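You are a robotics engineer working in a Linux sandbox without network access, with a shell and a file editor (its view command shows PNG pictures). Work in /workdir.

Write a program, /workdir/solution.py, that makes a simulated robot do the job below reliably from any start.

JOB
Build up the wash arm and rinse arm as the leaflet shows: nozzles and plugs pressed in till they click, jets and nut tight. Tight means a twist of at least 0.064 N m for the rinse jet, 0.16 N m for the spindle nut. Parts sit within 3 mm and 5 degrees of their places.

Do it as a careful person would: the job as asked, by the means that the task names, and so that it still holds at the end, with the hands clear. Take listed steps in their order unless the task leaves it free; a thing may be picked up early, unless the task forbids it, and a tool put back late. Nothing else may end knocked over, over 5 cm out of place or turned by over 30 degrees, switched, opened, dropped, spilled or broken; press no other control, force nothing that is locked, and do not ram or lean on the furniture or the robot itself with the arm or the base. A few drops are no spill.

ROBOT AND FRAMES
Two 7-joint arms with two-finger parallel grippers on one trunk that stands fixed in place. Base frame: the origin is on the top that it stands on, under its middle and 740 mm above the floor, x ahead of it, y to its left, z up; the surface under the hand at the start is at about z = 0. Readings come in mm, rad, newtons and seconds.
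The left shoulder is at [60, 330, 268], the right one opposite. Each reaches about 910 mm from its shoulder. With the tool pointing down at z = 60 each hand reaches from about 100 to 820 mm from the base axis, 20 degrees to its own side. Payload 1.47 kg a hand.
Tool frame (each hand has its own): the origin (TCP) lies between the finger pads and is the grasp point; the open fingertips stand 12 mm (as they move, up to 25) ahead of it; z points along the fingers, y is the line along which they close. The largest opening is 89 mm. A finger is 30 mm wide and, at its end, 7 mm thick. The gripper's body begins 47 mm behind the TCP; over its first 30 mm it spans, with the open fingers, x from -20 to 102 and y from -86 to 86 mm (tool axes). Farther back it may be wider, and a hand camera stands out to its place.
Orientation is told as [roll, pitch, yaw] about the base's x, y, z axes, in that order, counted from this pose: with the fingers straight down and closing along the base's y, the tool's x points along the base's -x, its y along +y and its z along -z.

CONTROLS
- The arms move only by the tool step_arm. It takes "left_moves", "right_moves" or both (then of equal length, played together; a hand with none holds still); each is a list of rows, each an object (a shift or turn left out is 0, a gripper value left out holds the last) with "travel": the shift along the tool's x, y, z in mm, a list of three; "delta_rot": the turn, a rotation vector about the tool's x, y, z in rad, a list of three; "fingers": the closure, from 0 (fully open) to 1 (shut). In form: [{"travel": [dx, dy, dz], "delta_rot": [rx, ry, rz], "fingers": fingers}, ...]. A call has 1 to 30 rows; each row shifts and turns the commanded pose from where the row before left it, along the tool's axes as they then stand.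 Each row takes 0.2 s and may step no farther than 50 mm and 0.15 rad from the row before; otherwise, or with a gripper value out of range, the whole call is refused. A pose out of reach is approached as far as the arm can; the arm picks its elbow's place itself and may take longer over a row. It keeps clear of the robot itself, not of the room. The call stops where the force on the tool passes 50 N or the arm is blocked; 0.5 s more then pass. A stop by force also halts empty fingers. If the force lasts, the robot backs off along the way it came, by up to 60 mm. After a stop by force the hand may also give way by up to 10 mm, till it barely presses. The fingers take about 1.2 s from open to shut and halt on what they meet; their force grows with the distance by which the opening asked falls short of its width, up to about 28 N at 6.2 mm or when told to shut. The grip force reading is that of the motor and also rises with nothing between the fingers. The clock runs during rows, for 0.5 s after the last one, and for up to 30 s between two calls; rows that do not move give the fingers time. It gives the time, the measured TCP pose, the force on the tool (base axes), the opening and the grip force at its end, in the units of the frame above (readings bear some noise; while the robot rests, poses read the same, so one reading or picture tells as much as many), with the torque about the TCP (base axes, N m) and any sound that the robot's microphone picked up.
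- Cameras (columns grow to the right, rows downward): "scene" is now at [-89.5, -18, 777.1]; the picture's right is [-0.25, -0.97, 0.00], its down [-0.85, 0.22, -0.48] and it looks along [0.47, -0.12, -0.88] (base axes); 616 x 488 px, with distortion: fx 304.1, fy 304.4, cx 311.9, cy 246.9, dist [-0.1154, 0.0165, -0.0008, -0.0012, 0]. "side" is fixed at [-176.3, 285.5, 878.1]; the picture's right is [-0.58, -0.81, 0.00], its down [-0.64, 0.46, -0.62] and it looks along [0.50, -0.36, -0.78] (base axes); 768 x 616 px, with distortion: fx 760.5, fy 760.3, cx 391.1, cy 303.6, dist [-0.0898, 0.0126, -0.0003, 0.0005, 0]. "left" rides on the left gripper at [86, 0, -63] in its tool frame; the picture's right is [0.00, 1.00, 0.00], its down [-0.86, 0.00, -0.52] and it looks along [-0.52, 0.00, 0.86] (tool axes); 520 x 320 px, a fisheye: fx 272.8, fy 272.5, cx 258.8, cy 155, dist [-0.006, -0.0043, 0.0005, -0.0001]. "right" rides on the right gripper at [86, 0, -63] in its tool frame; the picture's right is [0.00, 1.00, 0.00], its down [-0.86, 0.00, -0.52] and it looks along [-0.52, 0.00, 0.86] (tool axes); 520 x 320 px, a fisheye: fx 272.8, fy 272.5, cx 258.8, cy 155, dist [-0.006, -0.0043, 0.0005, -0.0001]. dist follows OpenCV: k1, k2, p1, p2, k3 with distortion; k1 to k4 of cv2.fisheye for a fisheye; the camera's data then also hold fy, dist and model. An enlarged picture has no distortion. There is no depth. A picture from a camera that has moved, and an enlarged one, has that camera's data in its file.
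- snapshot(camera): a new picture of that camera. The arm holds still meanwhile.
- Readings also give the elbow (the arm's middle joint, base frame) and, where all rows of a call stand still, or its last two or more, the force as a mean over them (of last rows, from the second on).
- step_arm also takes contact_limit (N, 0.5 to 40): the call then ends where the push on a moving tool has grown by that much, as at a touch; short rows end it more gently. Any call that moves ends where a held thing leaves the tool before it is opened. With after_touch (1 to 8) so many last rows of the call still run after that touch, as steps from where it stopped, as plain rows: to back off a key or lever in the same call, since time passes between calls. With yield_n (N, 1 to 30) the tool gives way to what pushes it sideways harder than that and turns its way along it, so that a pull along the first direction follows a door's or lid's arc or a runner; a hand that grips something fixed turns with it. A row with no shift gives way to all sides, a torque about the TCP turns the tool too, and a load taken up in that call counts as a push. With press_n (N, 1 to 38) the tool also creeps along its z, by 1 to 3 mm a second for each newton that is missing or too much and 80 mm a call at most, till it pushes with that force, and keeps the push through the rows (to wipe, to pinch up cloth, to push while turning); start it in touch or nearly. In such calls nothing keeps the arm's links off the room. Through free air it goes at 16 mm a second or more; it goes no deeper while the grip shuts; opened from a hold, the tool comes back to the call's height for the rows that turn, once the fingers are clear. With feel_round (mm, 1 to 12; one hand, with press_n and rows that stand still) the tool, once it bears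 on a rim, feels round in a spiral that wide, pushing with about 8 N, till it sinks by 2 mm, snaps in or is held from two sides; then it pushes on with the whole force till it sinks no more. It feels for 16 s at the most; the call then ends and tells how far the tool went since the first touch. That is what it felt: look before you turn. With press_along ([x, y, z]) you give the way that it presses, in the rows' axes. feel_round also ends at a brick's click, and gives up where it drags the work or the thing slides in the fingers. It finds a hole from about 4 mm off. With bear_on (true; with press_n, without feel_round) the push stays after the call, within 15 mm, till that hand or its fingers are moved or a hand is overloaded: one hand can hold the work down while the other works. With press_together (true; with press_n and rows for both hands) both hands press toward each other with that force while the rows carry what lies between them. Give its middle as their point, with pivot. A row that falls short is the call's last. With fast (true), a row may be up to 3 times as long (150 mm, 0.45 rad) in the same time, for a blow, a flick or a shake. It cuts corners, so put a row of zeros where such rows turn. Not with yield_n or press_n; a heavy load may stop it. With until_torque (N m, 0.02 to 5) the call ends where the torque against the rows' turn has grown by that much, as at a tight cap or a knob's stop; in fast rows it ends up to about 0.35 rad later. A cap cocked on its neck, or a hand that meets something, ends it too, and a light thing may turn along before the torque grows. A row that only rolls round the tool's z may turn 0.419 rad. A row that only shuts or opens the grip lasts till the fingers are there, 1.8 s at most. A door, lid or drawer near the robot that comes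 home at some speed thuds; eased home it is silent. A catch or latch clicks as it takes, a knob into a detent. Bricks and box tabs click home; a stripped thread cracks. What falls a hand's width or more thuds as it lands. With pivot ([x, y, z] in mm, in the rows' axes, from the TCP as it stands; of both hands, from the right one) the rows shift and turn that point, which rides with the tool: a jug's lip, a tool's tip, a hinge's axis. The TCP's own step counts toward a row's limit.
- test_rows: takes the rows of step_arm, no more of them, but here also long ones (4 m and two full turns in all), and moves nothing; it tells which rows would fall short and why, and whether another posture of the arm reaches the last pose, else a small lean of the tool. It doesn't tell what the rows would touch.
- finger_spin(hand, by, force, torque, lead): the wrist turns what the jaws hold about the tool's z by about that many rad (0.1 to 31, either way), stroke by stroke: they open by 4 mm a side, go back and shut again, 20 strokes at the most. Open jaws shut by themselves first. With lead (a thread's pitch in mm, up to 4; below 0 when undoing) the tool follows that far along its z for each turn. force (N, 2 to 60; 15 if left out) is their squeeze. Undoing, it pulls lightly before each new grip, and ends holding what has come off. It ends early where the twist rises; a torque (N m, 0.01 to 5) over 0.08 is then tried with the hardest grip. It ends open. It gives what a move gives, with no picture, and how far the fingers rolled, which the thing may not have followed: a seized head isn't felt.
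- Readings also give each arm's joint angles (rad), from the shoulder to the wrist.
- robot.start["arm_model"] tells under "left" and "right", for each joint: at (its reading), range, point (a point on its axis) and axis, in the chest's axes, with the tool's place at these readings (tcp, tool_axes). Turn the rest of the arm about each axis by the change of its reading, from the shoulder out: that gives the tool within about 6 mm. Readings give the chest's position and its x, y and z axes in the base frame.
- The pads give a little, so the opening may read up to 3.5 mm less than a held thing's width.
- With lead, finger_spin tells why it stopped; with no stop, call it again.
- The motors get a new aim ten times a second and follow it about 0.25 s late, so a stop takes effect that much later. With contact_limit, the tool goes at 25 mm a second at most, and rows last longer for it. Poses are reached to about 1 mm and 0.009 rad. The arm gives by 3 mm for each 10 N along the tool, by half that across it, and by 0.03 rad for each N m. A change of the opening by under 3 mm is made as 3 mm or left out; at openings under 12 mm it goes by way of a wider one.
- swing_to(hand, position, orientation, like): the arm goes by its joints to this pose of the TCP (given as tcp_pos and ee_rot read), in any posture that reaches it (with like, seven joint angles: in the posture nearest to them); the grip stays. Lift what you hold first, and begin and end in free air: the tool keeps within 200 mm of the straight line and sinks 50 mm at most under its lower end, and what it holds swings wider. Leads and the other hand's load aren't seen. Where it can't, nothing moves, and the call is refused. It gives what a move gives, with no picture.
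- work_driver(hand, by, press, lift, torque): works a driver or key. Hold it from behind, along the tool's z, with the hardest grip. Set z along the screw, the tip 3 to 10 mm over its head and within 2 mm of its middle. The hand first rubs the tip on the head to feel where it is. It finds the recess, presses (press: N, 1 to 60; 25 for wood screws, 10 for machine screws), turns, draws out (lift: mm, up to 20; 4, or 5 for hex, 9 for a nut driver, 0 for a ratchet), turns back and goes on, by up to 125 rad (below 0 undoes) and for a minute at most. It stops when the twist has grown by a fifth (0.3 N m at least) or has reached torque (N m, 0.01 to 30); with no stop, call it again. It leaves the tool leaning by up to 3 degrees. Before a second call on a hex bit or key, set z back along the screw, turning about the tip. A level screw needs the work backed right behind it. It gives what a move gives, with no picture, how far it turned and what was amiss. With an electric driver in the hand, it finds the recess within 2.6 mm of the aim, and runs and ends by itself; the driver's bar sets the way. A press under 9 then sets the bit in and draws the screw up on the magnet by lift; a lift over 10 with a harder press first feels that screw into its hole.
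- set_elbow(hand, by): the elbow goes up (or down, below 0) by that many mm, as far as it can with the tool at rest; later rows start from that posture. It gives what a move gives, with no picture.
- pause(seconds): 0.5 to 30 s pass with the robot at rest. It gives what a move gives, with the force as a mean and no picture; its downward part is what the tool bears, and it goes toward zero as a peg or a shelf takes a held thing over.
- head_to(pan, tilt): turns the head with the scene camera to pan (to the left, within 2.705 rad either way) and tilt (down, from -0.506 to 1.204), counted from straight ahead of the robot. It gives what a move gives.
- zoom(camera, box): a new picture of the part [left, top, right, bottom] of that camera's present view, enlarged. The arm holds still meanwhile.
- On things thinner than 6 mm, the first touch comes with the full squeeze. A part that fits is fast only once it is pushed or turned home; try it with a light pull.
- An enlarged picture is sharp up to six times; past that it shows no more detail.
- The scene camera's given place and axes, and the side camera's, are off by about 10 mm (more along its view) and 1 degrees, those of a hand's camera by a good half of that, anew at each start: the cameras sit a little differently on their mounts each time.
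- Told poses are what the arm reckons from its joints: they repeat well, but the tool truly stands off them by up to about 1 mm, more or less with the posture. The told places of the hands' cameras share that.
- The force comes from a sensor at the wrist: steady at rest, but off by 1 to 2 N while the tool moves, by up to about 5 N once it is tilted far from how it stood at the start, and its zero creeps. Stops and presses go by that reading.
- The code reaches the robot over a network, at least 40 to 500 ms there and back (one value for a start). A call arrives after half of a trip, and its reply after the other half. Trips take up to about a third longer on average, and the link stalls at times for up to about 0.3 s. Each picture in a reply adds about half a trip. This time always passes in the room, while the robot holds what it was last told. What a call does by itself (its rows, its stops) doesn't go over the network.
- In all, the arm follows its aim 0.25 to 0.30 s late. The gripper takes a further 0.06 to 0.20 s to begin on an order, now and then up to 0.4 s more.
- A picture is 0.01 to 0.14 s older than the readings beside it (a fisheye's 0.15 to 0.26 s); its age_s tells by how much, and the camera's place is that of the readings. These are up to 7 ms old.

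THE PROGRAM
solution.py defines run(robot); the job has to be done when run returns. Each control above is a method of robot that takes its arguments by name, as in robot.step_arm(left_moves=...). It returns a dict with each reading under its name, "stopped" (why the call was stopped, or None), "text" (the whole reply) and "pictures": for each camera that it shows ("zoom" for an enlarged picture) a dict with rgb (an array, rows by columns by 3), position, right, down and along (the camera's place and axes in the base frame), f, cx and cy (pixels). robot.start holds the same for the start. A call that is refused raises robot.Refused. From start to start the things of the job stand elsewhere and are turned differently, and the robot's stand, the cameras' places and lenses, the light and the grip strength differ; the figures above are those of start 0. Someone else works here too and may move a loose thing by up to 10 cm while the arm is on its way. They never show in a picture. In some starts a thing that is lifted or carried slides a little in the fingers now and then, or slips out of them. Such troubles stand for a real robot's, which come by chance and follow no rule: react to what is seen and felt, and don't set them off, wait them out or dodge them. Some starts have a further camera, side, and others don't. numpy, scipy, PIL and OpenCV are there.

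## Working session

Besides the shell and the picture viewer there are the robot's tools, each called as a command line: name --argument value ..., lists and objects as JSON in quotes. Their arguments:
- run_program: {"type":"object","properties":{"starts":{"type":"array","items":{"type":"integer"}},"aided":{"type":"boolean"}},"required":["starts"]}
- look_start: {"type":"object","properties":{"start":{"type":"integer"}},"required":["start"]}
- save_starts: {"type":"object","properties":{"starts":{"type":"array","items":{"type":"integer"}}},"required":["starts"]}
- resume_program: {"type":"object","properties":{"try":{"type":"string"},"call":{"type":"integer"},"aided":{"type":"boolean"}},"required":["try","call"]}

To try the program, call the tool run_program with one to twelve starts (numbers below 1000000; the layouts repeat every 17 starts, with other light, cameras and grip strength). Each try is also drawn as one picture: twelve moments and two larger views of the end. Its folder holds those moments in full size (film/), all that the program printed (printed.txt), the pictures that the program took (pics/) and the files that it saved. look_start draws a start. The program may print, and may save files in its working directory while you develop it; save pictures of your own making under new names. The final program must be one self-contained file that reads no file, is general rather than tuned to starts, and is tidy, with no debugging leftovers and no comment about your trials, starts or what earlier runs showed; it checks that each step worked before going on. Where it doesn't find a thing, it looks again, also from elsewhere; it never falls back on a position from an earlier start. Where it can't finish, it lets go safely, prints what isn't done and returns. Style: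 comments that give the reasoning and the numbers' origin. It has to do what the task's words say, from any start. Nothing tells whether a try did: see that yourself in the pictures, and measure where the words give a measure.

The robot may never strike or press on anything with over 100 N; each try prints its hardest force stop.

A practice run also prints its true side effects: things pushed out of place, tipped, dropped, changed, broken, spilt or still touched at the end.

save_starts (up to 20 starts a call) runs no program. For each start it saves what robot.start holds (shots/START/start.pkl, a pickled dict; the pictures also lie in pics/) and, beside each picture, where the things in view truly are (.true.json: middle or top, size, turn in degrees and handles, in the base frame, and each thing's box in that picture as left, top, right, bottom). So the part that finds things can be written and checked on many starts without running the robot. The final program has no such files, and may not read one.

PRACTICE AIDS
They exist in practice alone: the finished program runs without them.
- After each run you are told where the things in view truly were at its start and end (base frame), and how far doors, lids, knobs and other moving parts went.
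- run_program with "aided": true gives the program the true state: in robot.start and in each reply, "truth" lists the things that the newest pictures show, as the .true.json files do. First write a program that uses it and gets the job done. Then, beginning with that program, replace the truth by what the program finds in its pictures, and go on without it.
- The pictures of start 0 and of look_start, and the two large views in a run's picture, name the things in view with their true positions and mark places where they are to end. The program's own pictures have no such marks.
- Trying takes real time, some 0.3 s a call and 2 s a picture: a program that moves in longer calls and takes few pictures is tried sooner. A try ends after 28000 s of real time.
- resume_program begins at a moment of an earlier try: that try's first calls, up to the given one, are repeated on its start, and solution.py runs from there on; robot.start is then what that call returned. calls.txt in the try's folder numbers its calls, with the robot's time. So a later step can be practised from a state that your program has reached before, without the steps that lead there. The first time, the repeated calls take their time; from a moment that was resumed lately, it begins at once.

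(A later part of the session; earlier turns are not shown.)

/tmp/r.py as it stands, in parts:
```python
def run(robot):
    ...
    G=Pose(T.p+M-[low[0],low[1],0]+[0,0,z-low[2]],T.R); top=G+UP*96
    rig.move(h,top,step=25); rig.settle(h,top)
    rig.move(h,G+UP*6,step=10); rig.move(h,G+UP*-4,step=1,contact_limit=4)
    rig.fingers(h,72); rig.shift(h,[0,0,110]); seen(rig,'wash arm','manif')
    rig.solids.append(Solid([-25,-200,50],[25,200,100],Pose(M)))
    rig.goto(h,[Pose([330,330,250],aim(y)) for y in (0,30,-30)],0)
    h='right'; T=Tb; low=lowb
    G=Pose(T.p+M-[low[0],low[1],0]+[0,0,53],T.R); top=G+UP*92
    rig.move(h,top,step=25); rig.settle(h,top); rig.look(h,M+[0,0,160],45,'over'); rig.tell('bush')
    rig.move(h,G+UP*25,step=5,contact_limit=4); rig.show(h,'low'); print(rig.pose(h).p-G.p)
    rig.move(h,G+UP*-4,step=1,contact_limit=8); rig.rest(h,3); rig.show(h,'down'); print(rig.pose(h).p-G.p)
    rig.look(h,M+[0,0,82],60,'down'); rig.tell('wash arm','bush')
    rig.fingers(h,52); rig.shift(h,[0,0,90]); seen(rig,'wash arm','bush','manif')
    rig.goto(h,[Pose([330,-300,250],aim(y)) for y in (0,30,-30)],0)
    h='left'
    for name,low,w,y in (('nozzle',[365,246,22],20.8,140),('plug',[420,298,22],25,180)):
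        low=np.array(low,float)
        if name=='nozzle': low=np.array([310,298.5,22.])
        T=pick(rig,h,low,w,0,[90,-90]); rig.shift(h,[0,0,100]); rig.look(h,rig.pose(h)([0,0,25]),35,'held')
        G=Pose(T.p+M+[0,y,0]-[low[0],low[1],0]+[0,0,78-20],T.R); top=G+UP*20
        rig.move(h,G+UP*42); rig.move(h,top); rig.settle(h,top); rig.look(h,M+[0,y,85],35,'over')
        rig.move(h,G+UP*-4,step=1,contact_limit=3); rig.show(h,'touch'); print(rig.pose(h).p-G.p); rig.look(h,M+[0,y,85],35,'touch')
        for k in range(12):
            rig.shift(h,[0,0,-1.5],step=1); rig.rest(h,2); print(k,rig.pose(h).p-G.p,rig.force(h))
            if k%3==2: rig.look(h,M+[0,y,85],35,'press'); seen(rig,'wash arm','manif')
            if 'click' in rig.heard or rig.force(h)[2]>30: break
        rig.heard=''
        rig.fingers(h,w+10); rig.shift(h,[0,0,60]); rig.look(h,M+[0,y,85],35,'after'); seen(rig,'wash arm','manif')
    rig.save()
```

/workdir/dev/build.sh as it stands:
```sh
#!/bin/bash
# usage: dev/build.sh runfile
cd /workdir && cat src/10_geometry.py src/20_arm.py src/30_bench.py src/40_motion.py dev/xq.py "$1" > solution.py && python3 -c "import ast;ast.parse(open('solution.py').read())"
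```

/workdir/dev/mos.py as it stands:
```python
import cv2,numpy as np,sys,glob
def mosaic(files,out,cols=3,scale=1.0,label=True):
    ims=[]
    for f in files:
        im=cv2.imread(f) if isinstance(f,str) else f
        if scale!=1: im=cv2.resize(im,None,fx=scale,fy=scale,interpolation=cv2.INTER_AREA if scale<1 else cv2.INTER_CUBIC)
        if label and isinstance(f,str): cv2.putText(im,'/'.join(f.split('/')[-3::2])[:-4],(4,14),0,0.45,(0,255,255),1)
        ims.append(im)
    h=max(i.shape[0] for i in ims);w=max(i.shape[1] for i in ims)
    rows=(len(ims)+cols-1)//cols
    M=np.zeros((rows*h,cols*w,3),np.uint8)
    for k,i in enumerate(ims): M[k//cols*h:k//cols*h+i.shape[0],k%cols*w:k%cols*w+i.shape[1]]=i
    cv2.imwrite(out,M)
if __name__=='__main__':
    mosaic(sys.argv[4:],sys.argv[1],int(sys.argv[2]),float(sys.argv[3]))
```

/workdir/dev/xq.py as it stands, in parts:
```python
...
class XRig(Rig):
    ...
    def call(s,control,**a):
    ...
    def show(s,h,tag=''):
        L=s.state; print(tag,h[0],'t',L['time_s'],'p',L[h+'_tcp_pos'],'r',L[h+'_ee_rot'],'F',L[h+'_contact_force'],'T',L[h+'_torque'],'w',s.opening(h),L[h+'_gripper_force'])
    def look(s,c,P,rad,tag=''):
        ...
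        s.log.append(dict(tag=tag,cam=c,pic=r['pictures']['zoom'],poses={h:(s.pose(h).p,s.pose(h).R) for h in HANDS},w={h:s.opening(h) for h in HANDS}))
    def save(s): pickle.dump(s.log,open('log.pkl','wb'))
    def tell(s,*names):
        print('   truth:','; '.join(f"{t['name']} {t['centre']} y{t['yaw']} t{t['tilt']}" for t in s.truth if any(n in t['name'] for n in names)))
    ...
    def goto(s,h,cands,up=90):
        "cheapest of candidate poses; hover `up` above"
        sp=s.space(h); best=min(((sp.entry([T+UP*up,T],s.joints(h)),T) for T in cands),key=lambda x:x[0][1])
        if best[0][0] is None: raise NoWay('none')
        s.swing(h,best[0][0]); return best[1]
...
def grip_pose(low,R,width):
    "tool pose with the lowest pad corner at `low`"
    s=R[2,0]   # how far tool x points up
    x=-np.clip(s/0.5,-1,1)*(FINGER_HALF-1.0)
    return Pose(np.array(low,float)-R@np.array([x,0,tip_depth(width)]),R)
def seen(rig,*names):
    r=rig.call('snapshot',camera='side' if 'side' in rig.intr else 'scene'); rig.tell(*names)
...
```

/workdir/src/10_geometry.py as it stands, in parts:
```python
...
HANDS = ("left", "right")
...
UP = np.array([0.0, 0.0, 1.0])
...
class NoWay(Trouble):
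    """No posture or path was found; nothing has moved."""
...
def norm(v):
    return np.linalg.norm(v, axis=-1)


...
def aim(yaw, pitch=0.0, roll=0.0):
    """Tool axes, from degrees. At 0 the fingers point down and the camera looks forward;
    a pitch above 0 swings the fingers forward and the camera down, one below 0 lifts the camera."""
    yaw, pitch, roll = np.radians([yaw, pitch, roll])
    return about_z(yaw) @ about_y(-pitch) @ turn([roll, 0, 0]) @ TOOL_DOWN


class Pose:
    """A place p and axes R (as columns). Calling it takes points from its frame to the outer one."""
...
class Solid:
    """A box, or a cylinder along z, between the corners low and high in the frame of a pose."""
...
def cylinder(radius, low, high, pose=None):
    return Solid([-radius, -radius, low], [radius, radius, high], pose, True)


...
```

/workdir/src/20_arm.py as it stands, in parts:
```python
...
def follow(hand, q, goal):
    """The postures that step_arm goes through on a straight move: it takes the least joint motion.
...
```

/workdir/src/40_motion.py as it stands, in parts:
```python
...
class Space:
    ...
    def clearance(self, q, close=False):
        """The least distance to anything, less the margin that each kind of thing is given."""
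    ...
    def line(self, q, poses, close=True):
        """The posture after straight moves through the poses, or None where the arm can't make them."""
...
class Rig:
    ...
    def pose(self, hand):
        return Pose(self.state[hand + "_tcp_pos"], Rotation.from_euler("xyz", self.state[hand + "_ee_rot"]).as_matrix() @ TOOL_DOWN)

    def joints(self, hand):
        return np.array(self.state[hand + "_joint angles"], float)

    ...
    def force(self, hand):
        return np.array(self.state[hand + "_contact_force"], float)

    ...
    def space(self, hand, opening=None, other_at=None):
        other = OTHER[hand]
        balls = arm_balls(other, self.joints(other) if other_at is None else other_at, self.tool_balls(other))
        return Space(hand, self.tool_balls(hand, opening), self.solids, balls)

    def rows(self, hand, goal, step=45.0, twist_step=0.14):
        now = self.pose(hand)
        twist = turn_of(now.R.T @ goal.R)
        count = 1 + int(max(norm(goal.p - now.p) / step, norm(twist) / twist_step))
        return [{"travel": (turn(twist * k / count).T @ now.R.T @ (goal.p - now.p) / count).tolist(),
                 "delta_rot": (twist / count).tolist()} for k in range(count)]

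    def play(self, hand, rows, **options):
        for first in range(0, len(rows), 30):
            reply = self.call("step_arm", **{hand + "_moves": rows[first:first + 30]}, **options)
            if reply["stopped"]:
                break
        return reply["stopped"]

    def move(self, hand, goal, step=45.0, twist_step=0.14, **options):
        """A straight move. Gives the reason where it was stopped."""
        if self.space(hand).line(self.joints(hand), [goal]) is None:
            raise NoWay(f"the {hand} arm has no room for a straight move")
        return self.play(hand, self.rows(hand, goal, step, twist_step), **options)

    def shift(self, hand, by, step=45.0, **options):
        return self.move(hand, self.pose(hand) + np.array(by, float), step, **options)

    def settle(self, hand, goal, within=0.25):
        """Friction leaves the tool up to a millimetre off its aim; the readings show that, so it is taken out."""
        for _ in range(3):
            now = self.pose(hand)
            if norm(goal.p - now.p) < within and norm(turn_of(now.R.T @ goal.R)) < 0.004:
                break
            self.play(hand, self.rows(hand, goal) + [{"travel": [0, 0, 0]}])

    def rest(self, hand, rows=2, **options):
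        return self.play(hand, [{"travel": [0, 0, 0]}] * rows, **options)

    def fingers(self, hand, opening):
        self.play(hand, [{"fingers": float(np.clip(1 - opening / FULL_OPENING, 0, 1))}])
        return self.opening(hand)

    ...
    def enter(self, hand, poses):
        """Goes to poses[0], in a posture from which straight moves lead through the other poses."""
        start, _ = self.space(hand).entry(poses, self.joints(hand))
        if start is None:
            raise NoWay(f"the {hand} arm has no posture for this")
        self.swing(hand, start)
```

resume_program --try "009_start5" --call 60 --aided true

```text
start 5: the program crashed; ended at 118 s after 15 calls; force stops 0; side effects: wa bush is still touched; picture: runs/011_start5/film.png
truly, at the start (base frame, mm): arm manifold middle [370.0, 50.0, 77.0], turned -90.0 degrees; seal ring middle [333.0, 184.0, 12.0], turned -157.0 degrees; thrust washer middle [405.0, 175.0, 12.0], turned 90.0 degrees; wash arm middle [495.0, 150.0, 29.0], turned -90.0 degrees; bearing bush middle [378.0, -78.0, 24.0], turned 22.0 degrees; spacer sleeve middle [255.0, -65.0, 16.0], turned 121.0 degrees; rinse arm middle [226.0, 157.0, 22.0], turned 103.0 degrees; top washer middle [202.0, -167.0, 12.0], turned 149.0 degrees; wash nozzle middle [319.0, 423.0, 11.0], turned 107.0 degrees; wash nozzle middle [310.0, 298.0, 23.0], turned 90.0 degrees; wash nozzle middle [372.0, 443.0, 11.0], turned 61.0 degrees; wash nozzle middle [256.0, 384.0, 18.0], turned -53.0 degrees; wash nozzle middle [311.0, 383.0, 18.0], turned -71.0 degrees; wash nozzle middle [365.0, 246.0, 23.0], turned 90.0 degrees; end plug middle [427.0, 410.0, 13.0], turned -116.0 degrees; end plug middle [420.0, 298.0, 23.0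], turned 90.0 degrees
truly, at the end (base frame, mm): arm manifold middle [370.0, 50.0, 77.0], turned -90.0 degrees; seal ring middle [370.0, 50.0, 43.0], turned -153.0 degrees; thrust washer middle [370.0, 50.0, 52.0], turned 90.0 degrees; wash arm middle [495.0, 150.0, 29.0], turned -90.0 degrees; bearing bush middle [378.0, -79.0, 174.0], turned 22.0 degrees; spacer sleeve middle [255.0, -65.0, 16.0], turned 121.0 degrees; rinse arm middle [226.0, 157.0, 22.0], turned 103.0 degrees; top washer middle [202.0, -167.0, 12.0], turned 149.0 degrees; wash nozzle middle [310.0, 299.0, 23.0], turned 87.0 degrees; wash nozzle middle [372.0, 443.0, 11.0], turned 61.0 degrees; wash nozzle middle [311.0, 383.0, 18.0], turned -71.0 degrees; wash nozzle middle [365.0, 246.0, 23.0], turned 90.0 degrees; end plug middle [420.0, 298.0, 23.0], turned 90.0 degrees; rinse jet middle [326.0, -323.0, 13.0], turned 118.0 degrees; rinse jet middle [191.0, -122.0, 13.0], turned -155.0 degrees; rinse jet middle [220.0, -246.0, 21.0], turned -40.0 degrees
at r t 112.4 p [377.9, -78.1, 52.9] r [-0.009, -0.002, 0.002] F [0.3, -0.2, -0.5] T [0.04, 0.05, 0.0] w 52.1 0.0
gripped r t 116.0 p [378.0, -78.1, 53.1] r [-0.007, -0.004, 0.005] F [0.0, -0.2, -0.3] T [0.01, 0.01, 0.0] w 38.0 26.8
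Traceback (most recent call last):
  File "solution.py", line 622, in run
    Tb=pick(rig,h,lowb,38,0,[0,180]); rig.shift(h,[0,0,150]); rig.shift(h,[-40,-250,0]); rig.look(h,rig.pose(h)([0,0,20]),45,'held')
                                                              ~~~~~~~~~^^^^^^^^^^^^^^^^
  File "solution.py", line 506, in shift
    return self.move(hand, self.pose(hand) + np.array(by, float), step, **options)
           ~~~~~~~~~^^^^^^^^^^^^^^^^^^^^^^^^^^^^^^^^^^^^^^^^^^^^^^^^^^^^^^^^^^^^^^
  File "solution.py", line 502, in move
    raise NoWay(f"the {hand} arm has no room for a straight move")
<run_path>.NoWay: the right arm has no room for a straight move
```

```bash
cd /workdir && python3 - <<'EOF'
s=open('/tmp/r.py').read()
s=s.replace("rig.shift(h,[-40,-250,0]); rig.look(h,rig.pose(h)([0,0,20]),45,'held')","rig.goto(h,[Pose([360,-250,220],aim(y)) for y in (0,30,-30)],0)")
s=s.replace("rig.move(h,top,step=25); rig.settle(h,top); rig.look(h,M+[0,0,160],45,'over')","rig.enter(h,[top+UP*30,G]); rig.move(h,top); rig.settle(h,top); rig.look(h,M+[0,0,160],45,'over')")
s=s.replace("rig.move(h,G+UP*42); rig.move(h,top)","rig.enter(h,[G+UP*90,G]); rig.move(h,top)")
open('/tmp/r.py','w').write(s)
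s=open('dev/xq.py').read()
s=s.replace("    def save(s)","""    def move(s,h,goal,step=45.0,twist_step=0.14,**o):
        sp=s.space(h)
        if sp.line(s.joints(h),[goal]) is None:
            p=follow(h,s.joints(h),goal); c=None if p is None else sp.clearance(p,True).min()
            print('   line?',c,s.joints(h))
            if c is None or c<-16: raise NoWay('line')
        return s.play(h,s.rows(h,goal,step,twist_step),**o)
    def save(s)""")
open('dev/xq.py','w').write(s)
EOF
dev/build.sh /tmp/r.py
```

```text
(no output)
```

resume_program --try "009_start5" --call 60 --aided true

```text
start 5: the program ran to its end; ended at 331 s after 165 calls; force stops 0; side effects: none; picture: runs/012_start5/film.png
truly, at the start (base frame, mm): arm manifold middle [370.0, 50.0, 77.0], turned -90.0 degrees; seal ring middle [333.0, 184.0, 12.0], turned -157.0 degrees; thrust washer middle [405.0, 175.0, 12.0], turned 90.0 degrees; wash arm middle [495.0, 150.0, 29.0], turned -90.0 degrees; bearing bush middle [378.0, -78.0, 24.0], turned 22.0 degrees; spacer sleeve middle [255.0, -65.0, 16.0], turned 121.0 degrees; rinse arm middle [226.0, 157.0, 22.0], turned 103.0 degrees; top washer middle [202.0, -167.0, 12.0], turned 149.0 degrees; wash nozzle middle [319.0, 423.0, 11.0], turned 107.0 degrees; wash nozzle middle [310.0, 298.0, 23.0], turned 90.0 degrees; wash nozzle middle [372.0, 443.0, 11.0], turned 61.0 degrees; wash nozzle middle [256.0, 384.0, 18.0], turned -53.0 degrees; wash nozzle middle [311.0, 383.0, 18.0], turned -71.0 degrees; wash nozzle middle [365.0, 246.0, 23.0], turned 90.0 degrees; end plug middle [427.0, 410.0, 13.0], turned -116.0 degrees; end plug middle [420.0, 298.0, 23.0], turned 90.0 degrees
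truly, at the end (base frame, mm): arm manifold middle [370.0, 50.0, 77.0], turned -90.0 degrees; seal ring middle [370.0, 50.0, 43.0], turned -153.0 degrees; thrust washer middle [370.0, 49.0, 52.0], turned 90.0 degrees; wash arm middle [370.0, 49.0, 69.0], turned -90.0 degrees; bearing bush middle [370.0, 50.0, 76.0], turned 20.0 degrees; spacer sleeve middle [255.0, -65.0, 16.0], turned 121.0 degrees; rinse arm middle [226.0, 157.0, 22.0], turned 103.0 degrees; top washer middle [202.0, -167.0, 12.0], turned 149.0 degrees; wash nozzle middle [319.0, 423.0, 11.0], turned 107.0 degrees; wash nozzle middle [370.0, 188.0, 84.0], turned 78.0 degrees; wash nozzle middle [372.0, 443.0, 11.0], turned 61.0 degrees; wash nozzle middle [256.0, 384.0, 19.0], turned -53.0 degrees; wash nozzle middle [311.0, 383.0, 19.0], turned -71.0 degrees; wash nozzle middle [366.0, 246.0, 23.0], turned 89.0 degrees; end plug middle [427.0, 410.0, 13.0], turned -116.0 degrees; end plug middle [370.0, 230.0, 80.0], turned 89.0 degrees
[309.9, 298.3, 47.0] r [-0.002, -0.002, 1.571] F [0.5, 0.2, -0.1] T [-0.03, 0.06, 0.0] w 20.9 28.0
   STOP stopped in row 24 (left hand): the force on the tool changed by as much as was asked; the commanded 
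touch l t 212.9 p [370.0, 189.8, 103.5] r [0.0, 0.002, 1.569] F [0.3, -0.6, 0.9] T [0.03, 0.04, 0.01] w 20.5 27.9
[ 0.  -0.2 -1.5]
0 [ 0.4 -0.4 -2.4] [ 0.1 -0.2  1. ]
1 [-0.5 -0.3 -3.6] [ 0.  -0.7  1.4]
2 [-0.7 -0.4 -5.1] [ 0.1 -0.3  1.7]
   truth: arm manifold [370.0, 50.0, 77.0] y-90.0 t0; wash arm [370.0, 50.0, 71.0] y-90.0 t5
3 [-0.2 -0.1 -7. ] [ 0.3 -0.7  1.7]
4 [-0.1 -0.2 -7.4] [ 0.3 -0.2  2.6]
5 [ 0.2 -0.3 -7.8] [-0.2 -0.1  4.3]
   truth: arm manifold [370.0, 50.0, 77.0] y-90.0 t0; wash arm [370.0, 50.0, 71.0] y-90.0 t6
6 [ 0.5 -0.5 -8.1] [ 0.  -0.8  6.9]
7 [ 1.1 -0.3 -8.3] [-1.2  0.1 11.1]
8 [ 1.8 -0.3 -8.4] [-2.1  0.4 13.3]
   truth: arm manifold [370.0, 50.0, 77.0] y-90.0 t0; wash arm [370.0, 50.0, 71.0] y-90.0 t7
9 [ 2.  -0.3 -8.6] [-2.1  0.8 15.2]
10 [ 2.1 -0.3 -8.6] [-3.1  1.6 17.6]
11 [ 2.1 -0.6 -9. ] [-3.2  2.4 21.1]
   truth: arm manifold [370.0, 50.0, 77.0] y-90.0 t0; wash arm [370.0, 50.0, 71.0] y-91.0 t7
   truth: arm manifold [370.0, 50.0, 77.0] y-90.0 t0; wash arm [370.0, 49.0, 69.0] y-90.0 t0
at l t 273.2 p [420.1, 297.6, 46.9] r [0.005, 0.0, 1.578] F [0.1, -0.2, 0.2] T [0.03, 0.02, 0.01] w 39.1 0.0
gripped l t 276.2 p [420.0, 297.6, 47.0] r [-0.004, 0.0, 1.578] F [0.2, 0.0, 0.5] T [0.01, 0.01, 0.01] w 24.7 27.8
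touch l t 289.2 p [370.7, 229.8, 100.5] r [0.003, 0.0, 1.571] F [0.4, 0.5, 0.3] T [0.04, 0.06, 0.01] w 24.7 27.6
[ 0.7 -0.2 -4.5]
0 [ 0.9  0.1 -6. ] [0.2 0.8 0.5]
1 [ 0.6 -0.1 -7.9] [-0.2  0.6  0.8]
2 [ 0.7  0.  -8.7] [-0.2  0.4  0.8]
   truth: arm manifold [370.0, 50.0, 77.0] y-90.0 t0; wash arm [370.0, 49.0, 70.0] y-90.0 t3
3 [ -0.2   0.2 -10.2] [0.2 0.5 0.8]
4 [  0.3  -0.1 -12.1] [0.  1.5 0.5]
5 [  0.3   0.1 -13. ] [0.2 0.8 1. ]
   truth: arm manifold [370.0, 50.0, 77.0] y-90.0 t0; wash arm [370.0, 49.0, 70.0] y-90.0 t4
6 [  0.2   0.1 -14.5] [-0.2  1.1  0.8]
7 [  0.2  -0.1 -15.9] [-0.1  0.3  1.2]
8 [  0.5   0.1 -17.2] [0.1 0.1 1.4]
   truth: arm manifold [370.0, 50.0, 77.0] y-90.0 t0; wash arm [370.0, 50.0, 71.0] y-90.0 t6
9 [  0.9  -0.1 -18.5] [-0.1  0.2  2.3]
10 [  0.7  -0.2 -19. ] [0.6 1.  3.7]
11 [  0.8  -0.6 -19. ] [-0.3  1.5  7.1]
   truth: arm manifold [370.0, 50.0, 77.0] y-90.0 t0; wash arm [370.0, 49.0, 71.0] y-90.0 t6
   truth: arm manifold [370.0, 50.0, 77.0] y-90.0 t0; wash arm [370.0, 49.0, 69.0] y-90.0 t0
```

```bash
cd /workdir && head -32 runs/012_start5/printed.txt | cut -c1-170; python3 dev/mos.py /tmp/a.png 5 0.6 $(ls runs/012_start5/pics/*zoom*.png | head -20)
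```

```text
at r t 109.7 p [377.9, -77.8, 53.4] r [0.0, 0.0, 0.0] F [0.0, -0.3, -0.4] T [0.05, 0.02, 0.0] w 52.1 0.1
gripped r t 113.2 p [378.4, -77.8, 53.5] r [0.0, -0.005, 0.0] F [-0.4, -0.5, -0.4] T [0.08, -0.05, 0.0] w 38.0 27.5
at l t 131.2 p [494.4, 152.6, 51.4] r [-0.002, 0.693, 1.567] F [-0.1, 0.1, 0.0] T [0.0, -0.01, 0.01] w 71.8 0.0
gripped l t 134.7 p [494.7, 152.9, 51.7] r [-0.002, 0.693, 1.567] F [0.5, 0.5, -0.2] T [-0.1, -0.05, 0.06] w 58.1 27.8
   STOP stopped in row 10 (left hand): the force on the tool changed by as much as was asked; the commanded 
   truth: arm manifold [370.0, 50.0, 77.0] y-90.0 t0; wash arm [371.0, 49.0, 69.0] y-90.0 t0
   truth: bearing bush [370.0, 50.0, 168.0] y22.0 t0
low r t 168.8 p [369.7, 49.7, 130.6] r [-0.002, 0.002, 0.002] F [0.4, 0.3, -0.5] T [0.0, 0.05, 0.01] w 38.0 27.7
[-0.3  -0.3  24.24]
   STOP stopped in row 29 (right hand): the force on the tool changed by as much as was asked; the commanded
down r t 177.2 p [370.2, 50.0, 106.6] r [-0.002, 0.007, 0.0] F [0.3, -0.3, 0.1] T [0.01, 0.05, 0.01] w 38.0 27.0
[0.2  0.   0.24]
   truth: wash arm [370.0, 49.0, 69.0] y-90.0 t0; bearing bush [370.0, 50.0, 77.0] y22.0 t0
   truth: arm manifold [370.0, 50.0, 77.0] y-90.0 t0; wash arm [370.0, 49.0, 69.0] y-90.0 t0; bearing bush [370.0, 50.0, 76.0] y22.0 t0
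at l t 193.8 p [309.9, 298.3, 47.0] r [-0.002, -0.002, 1.571] F [0.0, 0.1, -0.1] T [-0.01, 0.0, 0.01] w 35.0 0.1
gripped l t 196.8 p [309.9, 298.3, 47.0] r [-0.002, -0.002, 1.571] F [0.5, 0.2, -0.1] T [-0.03, 0.06, 0.0] w 20.9 28.0
   STOP stopped in row 24 (left hand): the force on the tool changed by as much as was asked; the commanded 
touch l t 212.9 p [370.0, 189.8, 103.5] r [0.0, 0.002, 1.569] F [0.3, -0.6, 0.9] T [0.03, 0.04, 0.01] w 20.5 27.9
[ 0.  -0.2 -1.5]
0 [ 0.4 -0.4 -2.4] [ 0.1 -0.2  1. ]
1 [-0.5 -0.3 -3.6] [ 0.  -0.7  1.4]
2 [-0.7 -0.4 -5.1] [ 0.1 -0.3  1.7]
   truth: arm manifold [370.0, 50.0, 77.0] y-90.0 t0; wash arm [370.0, 50.0, 71.0] y-90.0 t5
3 [-0.2 -0.1 -7. ] [ 0.3 -0.7  1.7]
4 [-0.1 -0.2 -7.4] [ 0.3 -0.2  2.6]
5 [ 0.2 -0.3 -7.8] [-0.2 -0.1  4.3]
   truth: arm manifold [370.0, 50.0, 77.0] y-90.0 t0; wash arm [370.0, 50.0, 71.0] y-90.0 t6
6 [ 0.5 -0.5 -8.1] [ 0.  -0.8  6.9]
7 [ 1.1 -0.3 -8.3] [-1.2  0.1 11.1]
8 [ 1.8 -0.3 -8.4] [-2.1  0.4 13.3]
   truth: arm manifold [370.0, 50.0, 77.0] y-90.0 t0; wash arm [370.0, 50.0, 71.0] y-90.0 t7
9 [ 2.  -0.3 -8.6] [-2.1  0.8 15.2]
```

View /tmp/a.png

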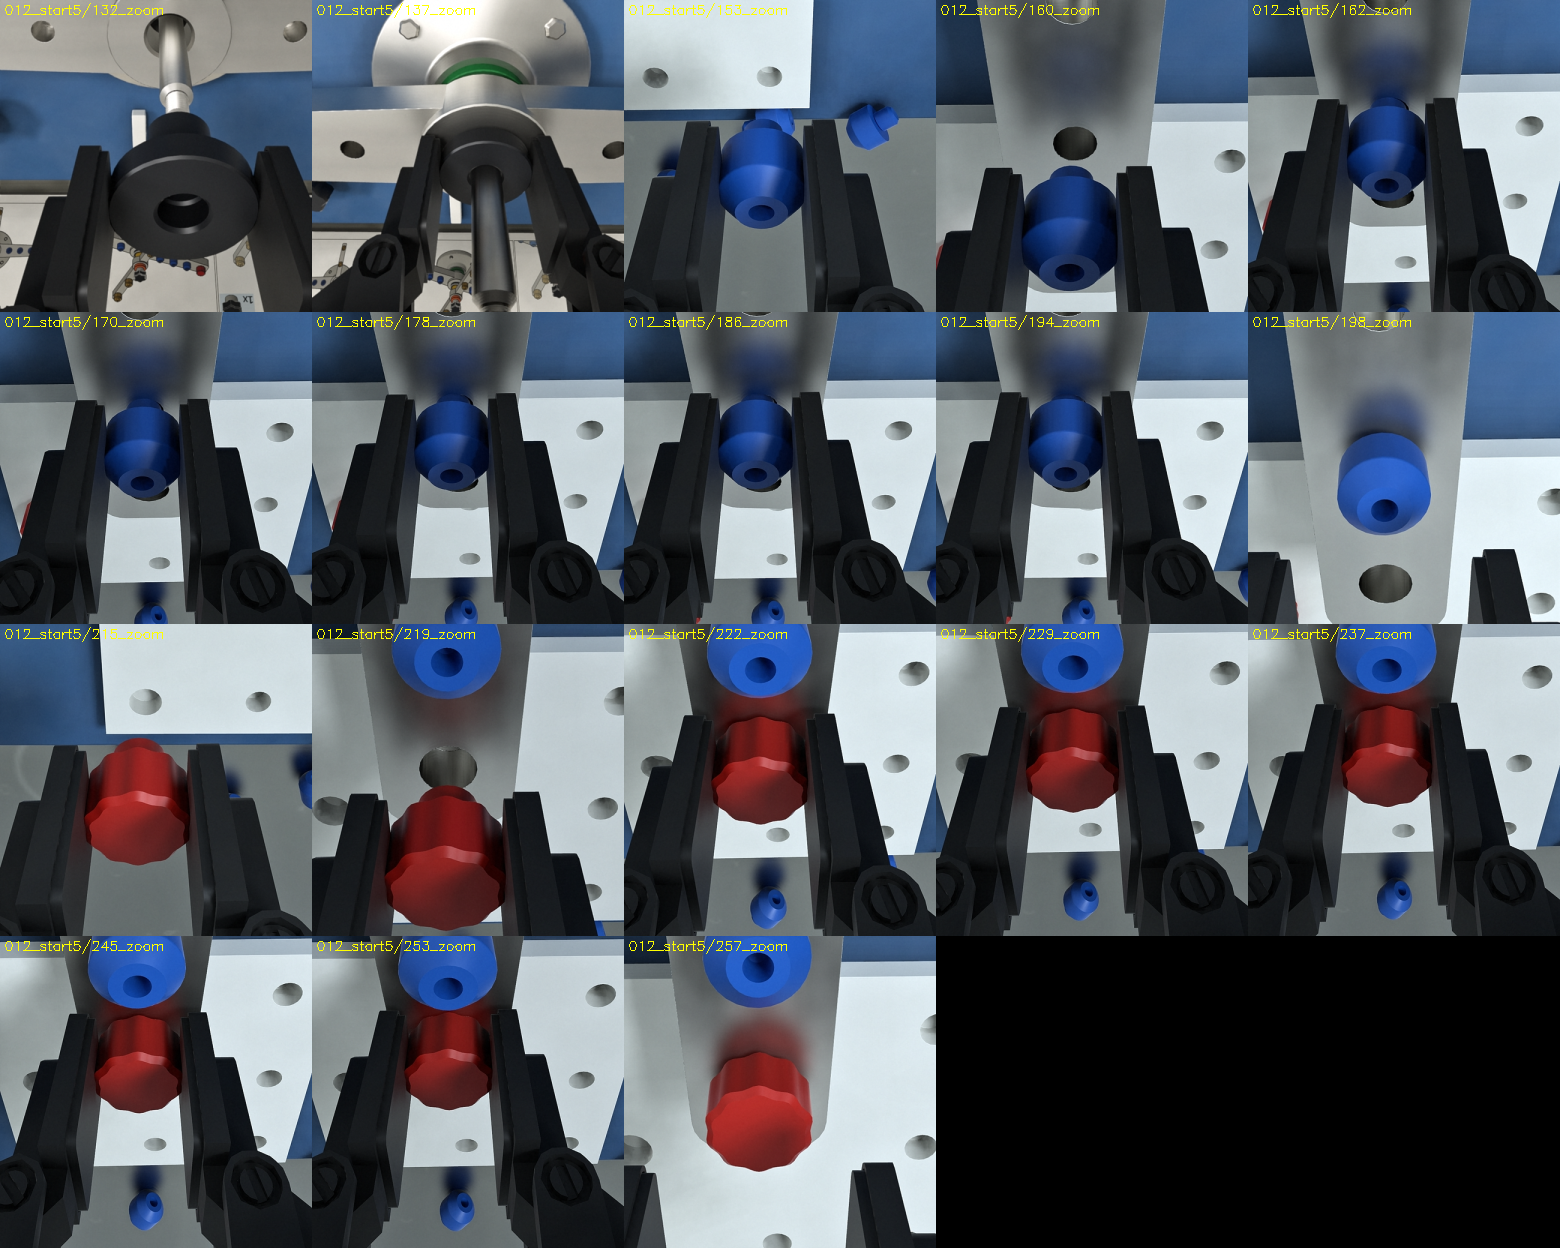

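```bash
cd /workdir
cat > /tmp/r.py <<'EOF'
def run(robot):
    rig=XRig(robot,(370,50)); M=np.array([370,49.5,0.]); 
    rig.state=robot.step_arm(left_moves=[{'travel':[0,0,0]}])
    rig.solids+=[cylinder(8,0,146,Pose(M)),Solid([-25,-200,50],[25,200,100],Pose(M))]
    for h in HANDS: rig.fingers(h,0)
    rig.goto('right',[Pose(M+[0,-160,78+25],aim(y)) for y in (0,180)],70); h='right'
    rig.shift(h,[0,0,-65]); rig.shift(h,[0,0,-9],step=1,contact_limit=0.8); rig.show(h,'touch'); 
    rig.settle(h,Pose(M+[0,-160,78+25.3],rig.pose(h).R)); seen(rig,'wash arm')
    h='left'
    for y,top in ((139,97),(180,93)):
        T=Pose(M+[0,y,top+25.5],rig.pose(h).R); rig.move(h,T+UP*20); rig.move(h,T); rig.settle(h,T)
        rig.look('scene',M+[0,y,85],45,'before'); rig.look('left',M+[0,y,85],35,'before')
        n=0
        for k in range(13):
            n+=1
            r=rig.call('step_arm',left_moves=[{'travel':[0,0,1]}]+[{'travel':[0,0,0]}]*2,right_moves=[{'travel':[0,0,y/160]}]+[{'travel':[0,0,0]}]*2)
            print(k,rig.pose(h).p[2]-25,rig.force(h),rig.pose('right').p[2]-25,rig.force('right'))
            if 'click' in rig.heard or rig.force(h)[2]>36: break
        rig.heard=''; rig.look('left',M+[0,y,85],35,'press'); rig.tell('wash arm')
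        rig.call('step_arm',left_moves=[{'travel':[0,0,-n/3]}]*3,right_moves=[{'travel':[0,0,-n/3*y/160]}]*3)
        rig.shift(h,[0,0,25]); rig.look('left',M+[0,y,85],35,'after'); rig.tell('wash arm','plug','nozzle')
    rig.save()
EOF
dev/build.sh /tmp/r.py
```

```text
(no output)
```

resume_program --try "012_start5" --call 224 --aided true

```text
start 5: the program ran to its end; ended at 407 s after 58 calls; force stops 0; side effects: none; picture: runs/013_start5/film.png
truly, at the start (base frame, mm): arm manifold middle [370.0, 50.0, 77.0], turned -90.0 degrees; seal ring middle [333.0, 184.0, 12.0], turned -157.0 degrees; thrust washer middle [405.0, 175.0, 12.0], turned 90.0 degrees; wash arm middle [495.0, 150.0, 29.0], turned -90.0 degrees; bearing bush middle [378.0, -78.0, 24.0], turned 22.0 degrees; spacer sleeve middle [255.0, -65.0, 16.0], turned 121.0 degrees; rinse arm middle [226.0, 157.0, 22.0], turned 103.0 degrees; top washer middle [202.0, -167.0, 12.0], turned 149.0 degrees; wash nozzle middle [319.0, 423.0, 11.0], turned 107.0 degrees; wash nozzle middle [310.0, 298.0, 23.0], turned 90.0 degrees; wash nozzle middle [372.0, 443.0, 11.0], turned 61.0 degrees; wash nozzle middle [256.0, 384.0, 18.0], turned -53.0 degrees; wash nozzle middle [311.0, 383.0, 18.0], turned -71.0 degrees; wash nozzle middle [365.0, 246.0, 23.0], turned 90.0 degrees; end plug middle [427.0, 410.0, 13.0], turned -116.0 degrees; end plug middle [420.0, 298.0, 23.0], turned 90.0 degrees
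truly, at the end (base frame, mm): arm manifold middle [371.0, 50.0, 77.0], turned -90.0 degrees; seal ring middle [371.0, 50.0, 43.0], turned -153.0 degrees; thrust washer middle [372.0, 50.0, 52.0], turned 90.0 degrees; wash arm middle [372.0, 49.0, 69.0], turned -90.0 degrees; bearing bush middle [372.0, 50.0, 76.0], turned 21.0 degrees; spacer sleeve middle [255.0, -65.0, 16.0], turned 121.0 degrees; rinse arm middle [226.0, 157.0, 22.0], turned 103.0 degrees; top washer middle [202.0, -167.0, 12.0], turned 149.0 degrees; wash nozzle middle [319.0, 423.0, 11.0], turned 107.0 degrees; wash nozzle middle [372.0, 188.0, 83.0], turned 88.0 degrees; wash nozzle middle [372.0, 443.0, 11.0], turned 61.0 degrees; wash nozzle middle [256.0, 384.0, 19.0], turned -53.0 degrees; wash nozzle middle [312.0, 383.0, 19.0], turned -71.0 degrees; wash nozzle middle [367.0, 246.0, 23.0], turned 89.0 degrees; end plug middle [427.0, 410.0, 13.0], turned -116.0 degrees; end plug middle [372.0, 230.0, 79.0], turned 76.0 degrees
   STOP stopped in row 10 (right hand): the force on the tool changed by as much as was asked; the commanded
touch r t 341.1 p [370.6, -110.1, 100.6] r [0.002, 0.0, 0.002] F [-0.4, 0.0, -0.2] T [0.01, -0.06, 0.0] w 0.0 22.2
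   truth: wash arm [370.0, 49.0, 69.0] y-90.0 t0
0 96.6 [-0.3  0.   0.2] 76.6 [-0.6  0.2 -0.4]
1 95.7 [0.3 0.3 1. ] 76.7 [-0.6  0.2 -0.5]
2 95.8 [-0.1  0.3  2.7] 76.2 [-0.9  0.6  0.8]
3 96.1 [-0.8  0.7  5.4] 75.4 [-1.7 -0.3  3.3]
4 96.1 [-0.6  1.7  6.7] 75.4 [-1.8 -0.5  4.1]
5 96.1 [-1.1  0.2  7.8] 75.4 [-1.7 -0.9  5.9]
6 95.8 [-1.6  0.5 10. ] 75.3 [-2.2 -1.5  8.1]
7 95.8 [-1.8  0.8 12.1] 75.2 [-2.6 -2.  10. ]
8 95.8 [-2.1  1.5 14.2] 75.1 [-3.2 -2.7 12. ]
9 95.6 [-2.9  1.9 16.1] 75.2 [-3.7 -2.8 12.7]
10 95.6 [-2.6  2.6 18.1] 75.4 [-3.7 -3.5 14.6]
11 95.5 [-2.4  3.1 19.9] 75.4 [-3.5 -3.8 16.3]
12 95.7 [-2.8  3.3 21.8] 75.3 [-4.  -4.4 18.4]
   truth: wash arm [371.0, 49.0, 69.0] y-90.0 t0
   truth: wash arm [371.0, 49.0, 69.0] y-90.0 t0; wash nozzle [319.0, 423.0, 11.0] y107.0 t90; wash nozzle [371.0, 188.0, 83.0] y88.0 t6; wash nozzle [372.0, 443.0, 11.0] y61.0 t90; wash nozzle [256.0, 384.0, 19.0] y-53.0 t90; wash nozzle [311.0, 383.0, 19.0] y-71.0 t90; wash nozzle [366.0, 246.0, 23.0] y89.0 t0; end plug [427.0, 410.0, 13.0] y-116.0 t0; end plug [371.0, 230.0, 80.0] y76.0 t0
0 92.9 [-0.1  0.1  0.2] 76.3 [-0.2 -0.3 -0.3]
1 92.4 [ 0.3 -0.1  1.8] 75.8 [-0.2  0.1  1. ]
2 92.4 [-0.2  0.   3.2] 75.8 [-0.7 -0.4  2.5]
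3 92.4 [-0.7  0.7  5.2] 75.7 [-1.4 -0.9  5. ]
4 92.4 [-1.   1.3  7.3] 75.6 [-2.1 -1.5  7.2]
   >> heard: snap
5 91.6 [-2.7  1.5  9.2] 75.1 [-3.1 -2.2 10.5]
6 91.2 [-3.8  2.1 11.7] 75.4 [-4.9 -2.4 12.3]
7 91.3 [-4.2  2.5 14. ] 75.3 [-5.7 -1.6 15.1]
8 91.3 [-3.9  2.  13.9] 75.4 [-5.2 -3.5 15. ]
9 91.4 [-5.8  3.3 18.2] 75.2 [-6.7 -2.7 19.7]
10 91.3 [-6.6  3.5 20.5] 75.2 [-7.6 -3.3 22.2]
11 91.3 [-7.7  4.  22.6] 75.2 [-8.6 -3.9 24.5]
12 91.2 [-7.5  4.5 24.7] 75.2 [-9.  -4.7 26.6]
   truth: wash arm [372.0, 49.0, 69.0] y-90.0 t0
   truth: wash arm [372.0, 49.0, 69.0] y-90.0 t0; wash nozzle [319.0, 423.0, 11.0] y107.0 t90; wash nozzle [372.0, 188.0, 83.0] y88.0 t7; wash nozzle [372.0, 443.0, 11.0] y61.0 t90; wash nozzle [256.0, 384.0, 19.0] y-53.0 t90; wash nozzle [312.0, 383.0, 19.0] y-71.0 t90; wash nozzle [367.0, 246.0, 23.0] y89.0 t0; end plug [427.0, 410.0, 13.0] y-116.0 t0; end plug [372.0, 230.0, 79.0] y76.0 t0
```

```bash
cd /workdir
grep -n "" runs/012_start5/calls.txt | sed -n '100,128p' | tr '\n' ';'
cat > /tmp/r.py <<'EOF'
def run(robot):
    rig=XRig(robot,(370,50)); M=np.array([370,49.3,0.]); h='left'
    rig.state=robot.step_arm(left_moves=[{'travel':[0,0,0]}])
    rig.solids+=[cylinder(8,0,146,Pose(M)),Solid([-25,-200,50],[25,200,100],Pose(M))]
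    rig.goto('right',[Pose([330,-300,250],aim(y)) for y in (0,30,-30)],0)
    rig.fingers(h,34); T=rig.goto(h,[grip_pose([310,298.5,23],aim(90),20.8)],70); rig.move(h,T); rig.settle(h,T); rig.fingers(h,0); rig.shift(h,[0,0,110])
    R=T.R; rig.enter(h,[Pose(M+[0,140,190],R),Pose(M+[0,140,104],R)])
    def where():
        rig.look(h,rig.pose(h)([0,0,30]),35); t=min([t for t in rig.truth if 'nozzle' in t['name']],key=lambda t:norm(np.array(t['centre'])-M-[0,140,80])); w=[t for t in rig.truth if t['name']=='wash arm'][0]
        return t,w
    for dx,dy,depth in ((0,0,-0.5),(0,1,-0.5),(0,-1,-0.5),(1,0,-0.5),(0,1.6,-.5),(0,-1.6,-.5),(0,0,4),(0,1,4),(0,-1,4),(0,0,-3),(1.5,0,-3),(0,2.2,-0.5)):
        G=Pose(M+[dx,140+dy,76-depth+13+25],R)
        rig.move(h,G+UP*(depth+3)); rig.settle(h,G+UP*(depth+3)); rig.move(h,G,step=1); rig.settle(h,G); f=rig.force(h)
        t0,w0=where(); rig.fingers(h,30); rig.rest(h,2); t,w=where()
        print((dx,dy,depth),'F',f,'held',t0['centre'],'arm t',w0['tilt'],'-> ',t['centre'],'tilt',t['tilt'],'arm',w['centre'],w['yaw'])
        if t['centre'][2]<70 or t['tilt']>20: break
        G=Pose(M+[0,140,t['centre'][2]+25],R); rig.move(h,G); rig.settle(h,G); rig.fingers(h,0); rig.shift(h,[0,0,16],step=4)
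    rig.save()
EOF
dev/build.sh /tmp/r.py; grep -n "snapshot" runs/012_start5/calls.txt | head -4
```

```text
100:100 159.9 s step_arm;101:101 161.2 s step_arm;102:102 162.6 s step_arm;103:103 163.9 s step_arm;104:104 164.3 s snapshot;105:105 164.9 s zoom;106:106 168.8 s step_arm;107:107 175.7 s step_arm;108:108 177.2 s step_arm;109:109 177.6 s zoom;110:110 179.3 s step_arm;111:111 180.8 s step_arm;112:112 181.3 s snapshot;113:113 183.7 s swing_to;114:114 185.4 s step_arm;115:115 187.9 s swing_to;116:116 189.2 s step_arm;117:117 190.6 s step_arm;118:118 192.5 s step_arm;119:119 193.8 s step_arm;120:120 195.5 s step_arm;121:121 196.8 s step_arm;122:122 198.4 s step_arm;123:123 198.8 s snapshot;124:124 199.4 s zoom;125:125 201.0 s swing_to;126:126 202.4 s step_arm;127:127 203.7 s step_arm;128:128 205.0 s step_arm;33:33 51.8 s snapshot
97:97 152.7 s snapshot
104:104 164.3 s snapshot
112:112 181.3 s snapshot
```

resume_program --try "012_start5" --call 112 --aided true

```text
start 5: the program ran to its end; ended at 479 s after 226 calls; force stops 0; side effects: wa nozzle is still touched; picture: runs/014_start5/film.png
truly, at the start (base frame, mm): arm manifold middle [370.0, 50.0, 77.0], turned -90.0 degrees; seal ring middle [333.0, 184.0, 12.0], turned -157.0 degrees; thrust washer middle [405.0, 175.0, 12.0], turned 90.0 degrees; wash arm middle [495.0, 150.0, 29.0], turned -90.0 degrees; bearing bush middle [378.0, -78.0, 24.0], turned 22.0 degrees; spacer sleeve middle [255.0, -65.0, 16.0], turned 121.0 degrees; rinse arm middle [226.0, 157.0, 22.0], turned 103.0 degrees; top washer middle [202.0, -167.0, 12.0], turned 149.0 degrees; wash nozzle middle [319.0, 423.0, 11.0], turned 107.0 degrees; wash nozzle middle [310.0, 298.0, 23.0], turned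 90.0 degrees; wash nozzle middle [372.0, 443.0, 11.0], turned 61.0 degrees; wash nozzle middle [256.0, 384.0, 18.0], turned -53.0 degrees; wash nozzle middle [311.0, 383.0, 18.0], turned -71.0 degrees; wash nozzle middle [365.0, 246.0, 23.0], turned 90.0 degrees; end plug middle [427.0, 410.0, 13.0], turned -116.0 degrees; end plug middle [420.0, 298.0, 23.0], turned 90.0 degrees
truly, at the end (base frame, mm): arm manifold middle [370.0, 50.0, 77.0], turned -90.0 degrees; seal ring middle [370.0, 50.0, 43.0], turned -153.0 degrees; thrust washer middle [370.0, 49.0, 52.0], turned 90.0 degrees; wash arm middle [370.0, 49.0, 69.0], turned -90.0 degrees; bearing bush middle [370.0, 50.0, 76.0], turned 20.0 degrees; spacer sleeve middle [255.0, -65.0, 16.0], turned 121.0 degrees; rinse arm middle [226.0, 157.0, 22.0], turned 103.0 degrees; top washer middle [202.0, -167.0, 12.0], turned 149.0 degrees; wash nozzle middle [319.0, 423.0, 11.0], turned 107.0 degrees; wash nozzle middle [370.0, 188.0, 105.0], turned 83.0 degrees; wash nozzle middle [372.0, 443.0, 11.0], turned 61.0 degrees; wash nozzle middle [256.0, 384.0, 19.0], turned -53.0 degrees; wash nozzle middle [311.0, 383.0, 19.0], turned -71.0 degrees; wash nozzle middle [365.0, 246.0, 23.0], turned 90.0 degrees; end plug middle [427.0, 410.0, 13.0], turned -116.0 degrees; end plug middle [420.0, 298.0, 23.0], turned 90.0 degrees
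(0, 0, -0.5) F [ 0.1 -0.1  0.2] held [370.0, 189.0, 89.0] arm t 0 ->  [370.0, 189.0, 89.0] tilt 1 arm [370.0, 49.0, 69.0] -90.0
(0, 1, -0.5) F [0.3 0.1 0.2] held [370.0, 190.0, 88.0] arm t 0 ->  [370.0, 190.0, 89.0] tilt 1 arm [370.0, 49.0, 69.0] -90.0
(0, -1, -0.5) F [ 0.4 -0.1 -0.2] held [370.0, 189.0, 89.0] arm t 0 ->  [370.0, 189.0, 89.0] tilt 2 arm [370.0, 49.0, 69.0] -90.0
(1, 0, -0.5) F [ 0.  -0.1  0. ] held [372.0, 188.0, 89.0] arm t 0 ->  [371.0, 188.0, 89.0] tilt 1 arm [370.0, 49.0, 69.0] -90.0
(0, 1.6, -0.5) F [-0.2 -0.2 -0.3] held [371.0, 189.0, 90.0] arm t 0 ->  [371.0, 190.0, 89.0] tilt 4 arm [370.0, 49.0, 69.0] -90.0
(0, -1.6, -0.5) F [ 0.5 -0.5  0.4] held [370.0, 188.0, 90.0] arm t 0 ->  [370.0, 188.0, 89.0] tilt 2 arm [370.0, 49.0, 69.0] -90.0
(0, 0, 4) F [-0.1 -0.2  0.4] held [371.0, 188.0, 85.0] arm t 2 ->  [371.0, 187.0, 88.0] tilt 2 arm [370.0, 49.0, 69.0] -90.0
(0, 1, 4) F [-0.3  0.   0.5] held [370.0, 189.0, 85.0] arm t 1 ->  [370.0, 188.0, 88.0] tilt 3 arm [370.0, 49.0, 69.0] -90.0
(0, -1, 4) F [0.1 0.2 0.6] held [370.0, 187.0, 85.0] arm t 2 ->  [370.0, 186.0, 89.0] tilt 3 arm [370.0, 49.0, 69.0] -90.0
(0, 0, -3) F [ 0.5  0.  -0.3] held [370.0, 186.0, 92.0] arm t 0 ->  [370.0, 186.0, 89.0] tilt 2 arm [370.0, 49.0, 69.0] -90.0
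(1.5, 0, -3) F [ 0.3 -0.1 -0.1] held [372.0, 186.0, 91.0] arm t 0 ->  [372.0, 186.0, 89.0] tilt 3 arm [370.0, 49.0, 69.0] -90.0
(0, 2.2, -0.5) F [ 0.1 -0.2  0.3] held [371.0, 188.0, 89.0] arm t 0 ->  [371.0, 188.0, 89.0] tilt 7 arm [370.0, 49.0, 69.0] -90.0
```

```bash
cd /workdir && python3 dev/mos.py /tmp/a.png 6 0.5 $(ls runs/014_start5/pics/*zoom*.png | head -24)
```

```text
(no output)
```

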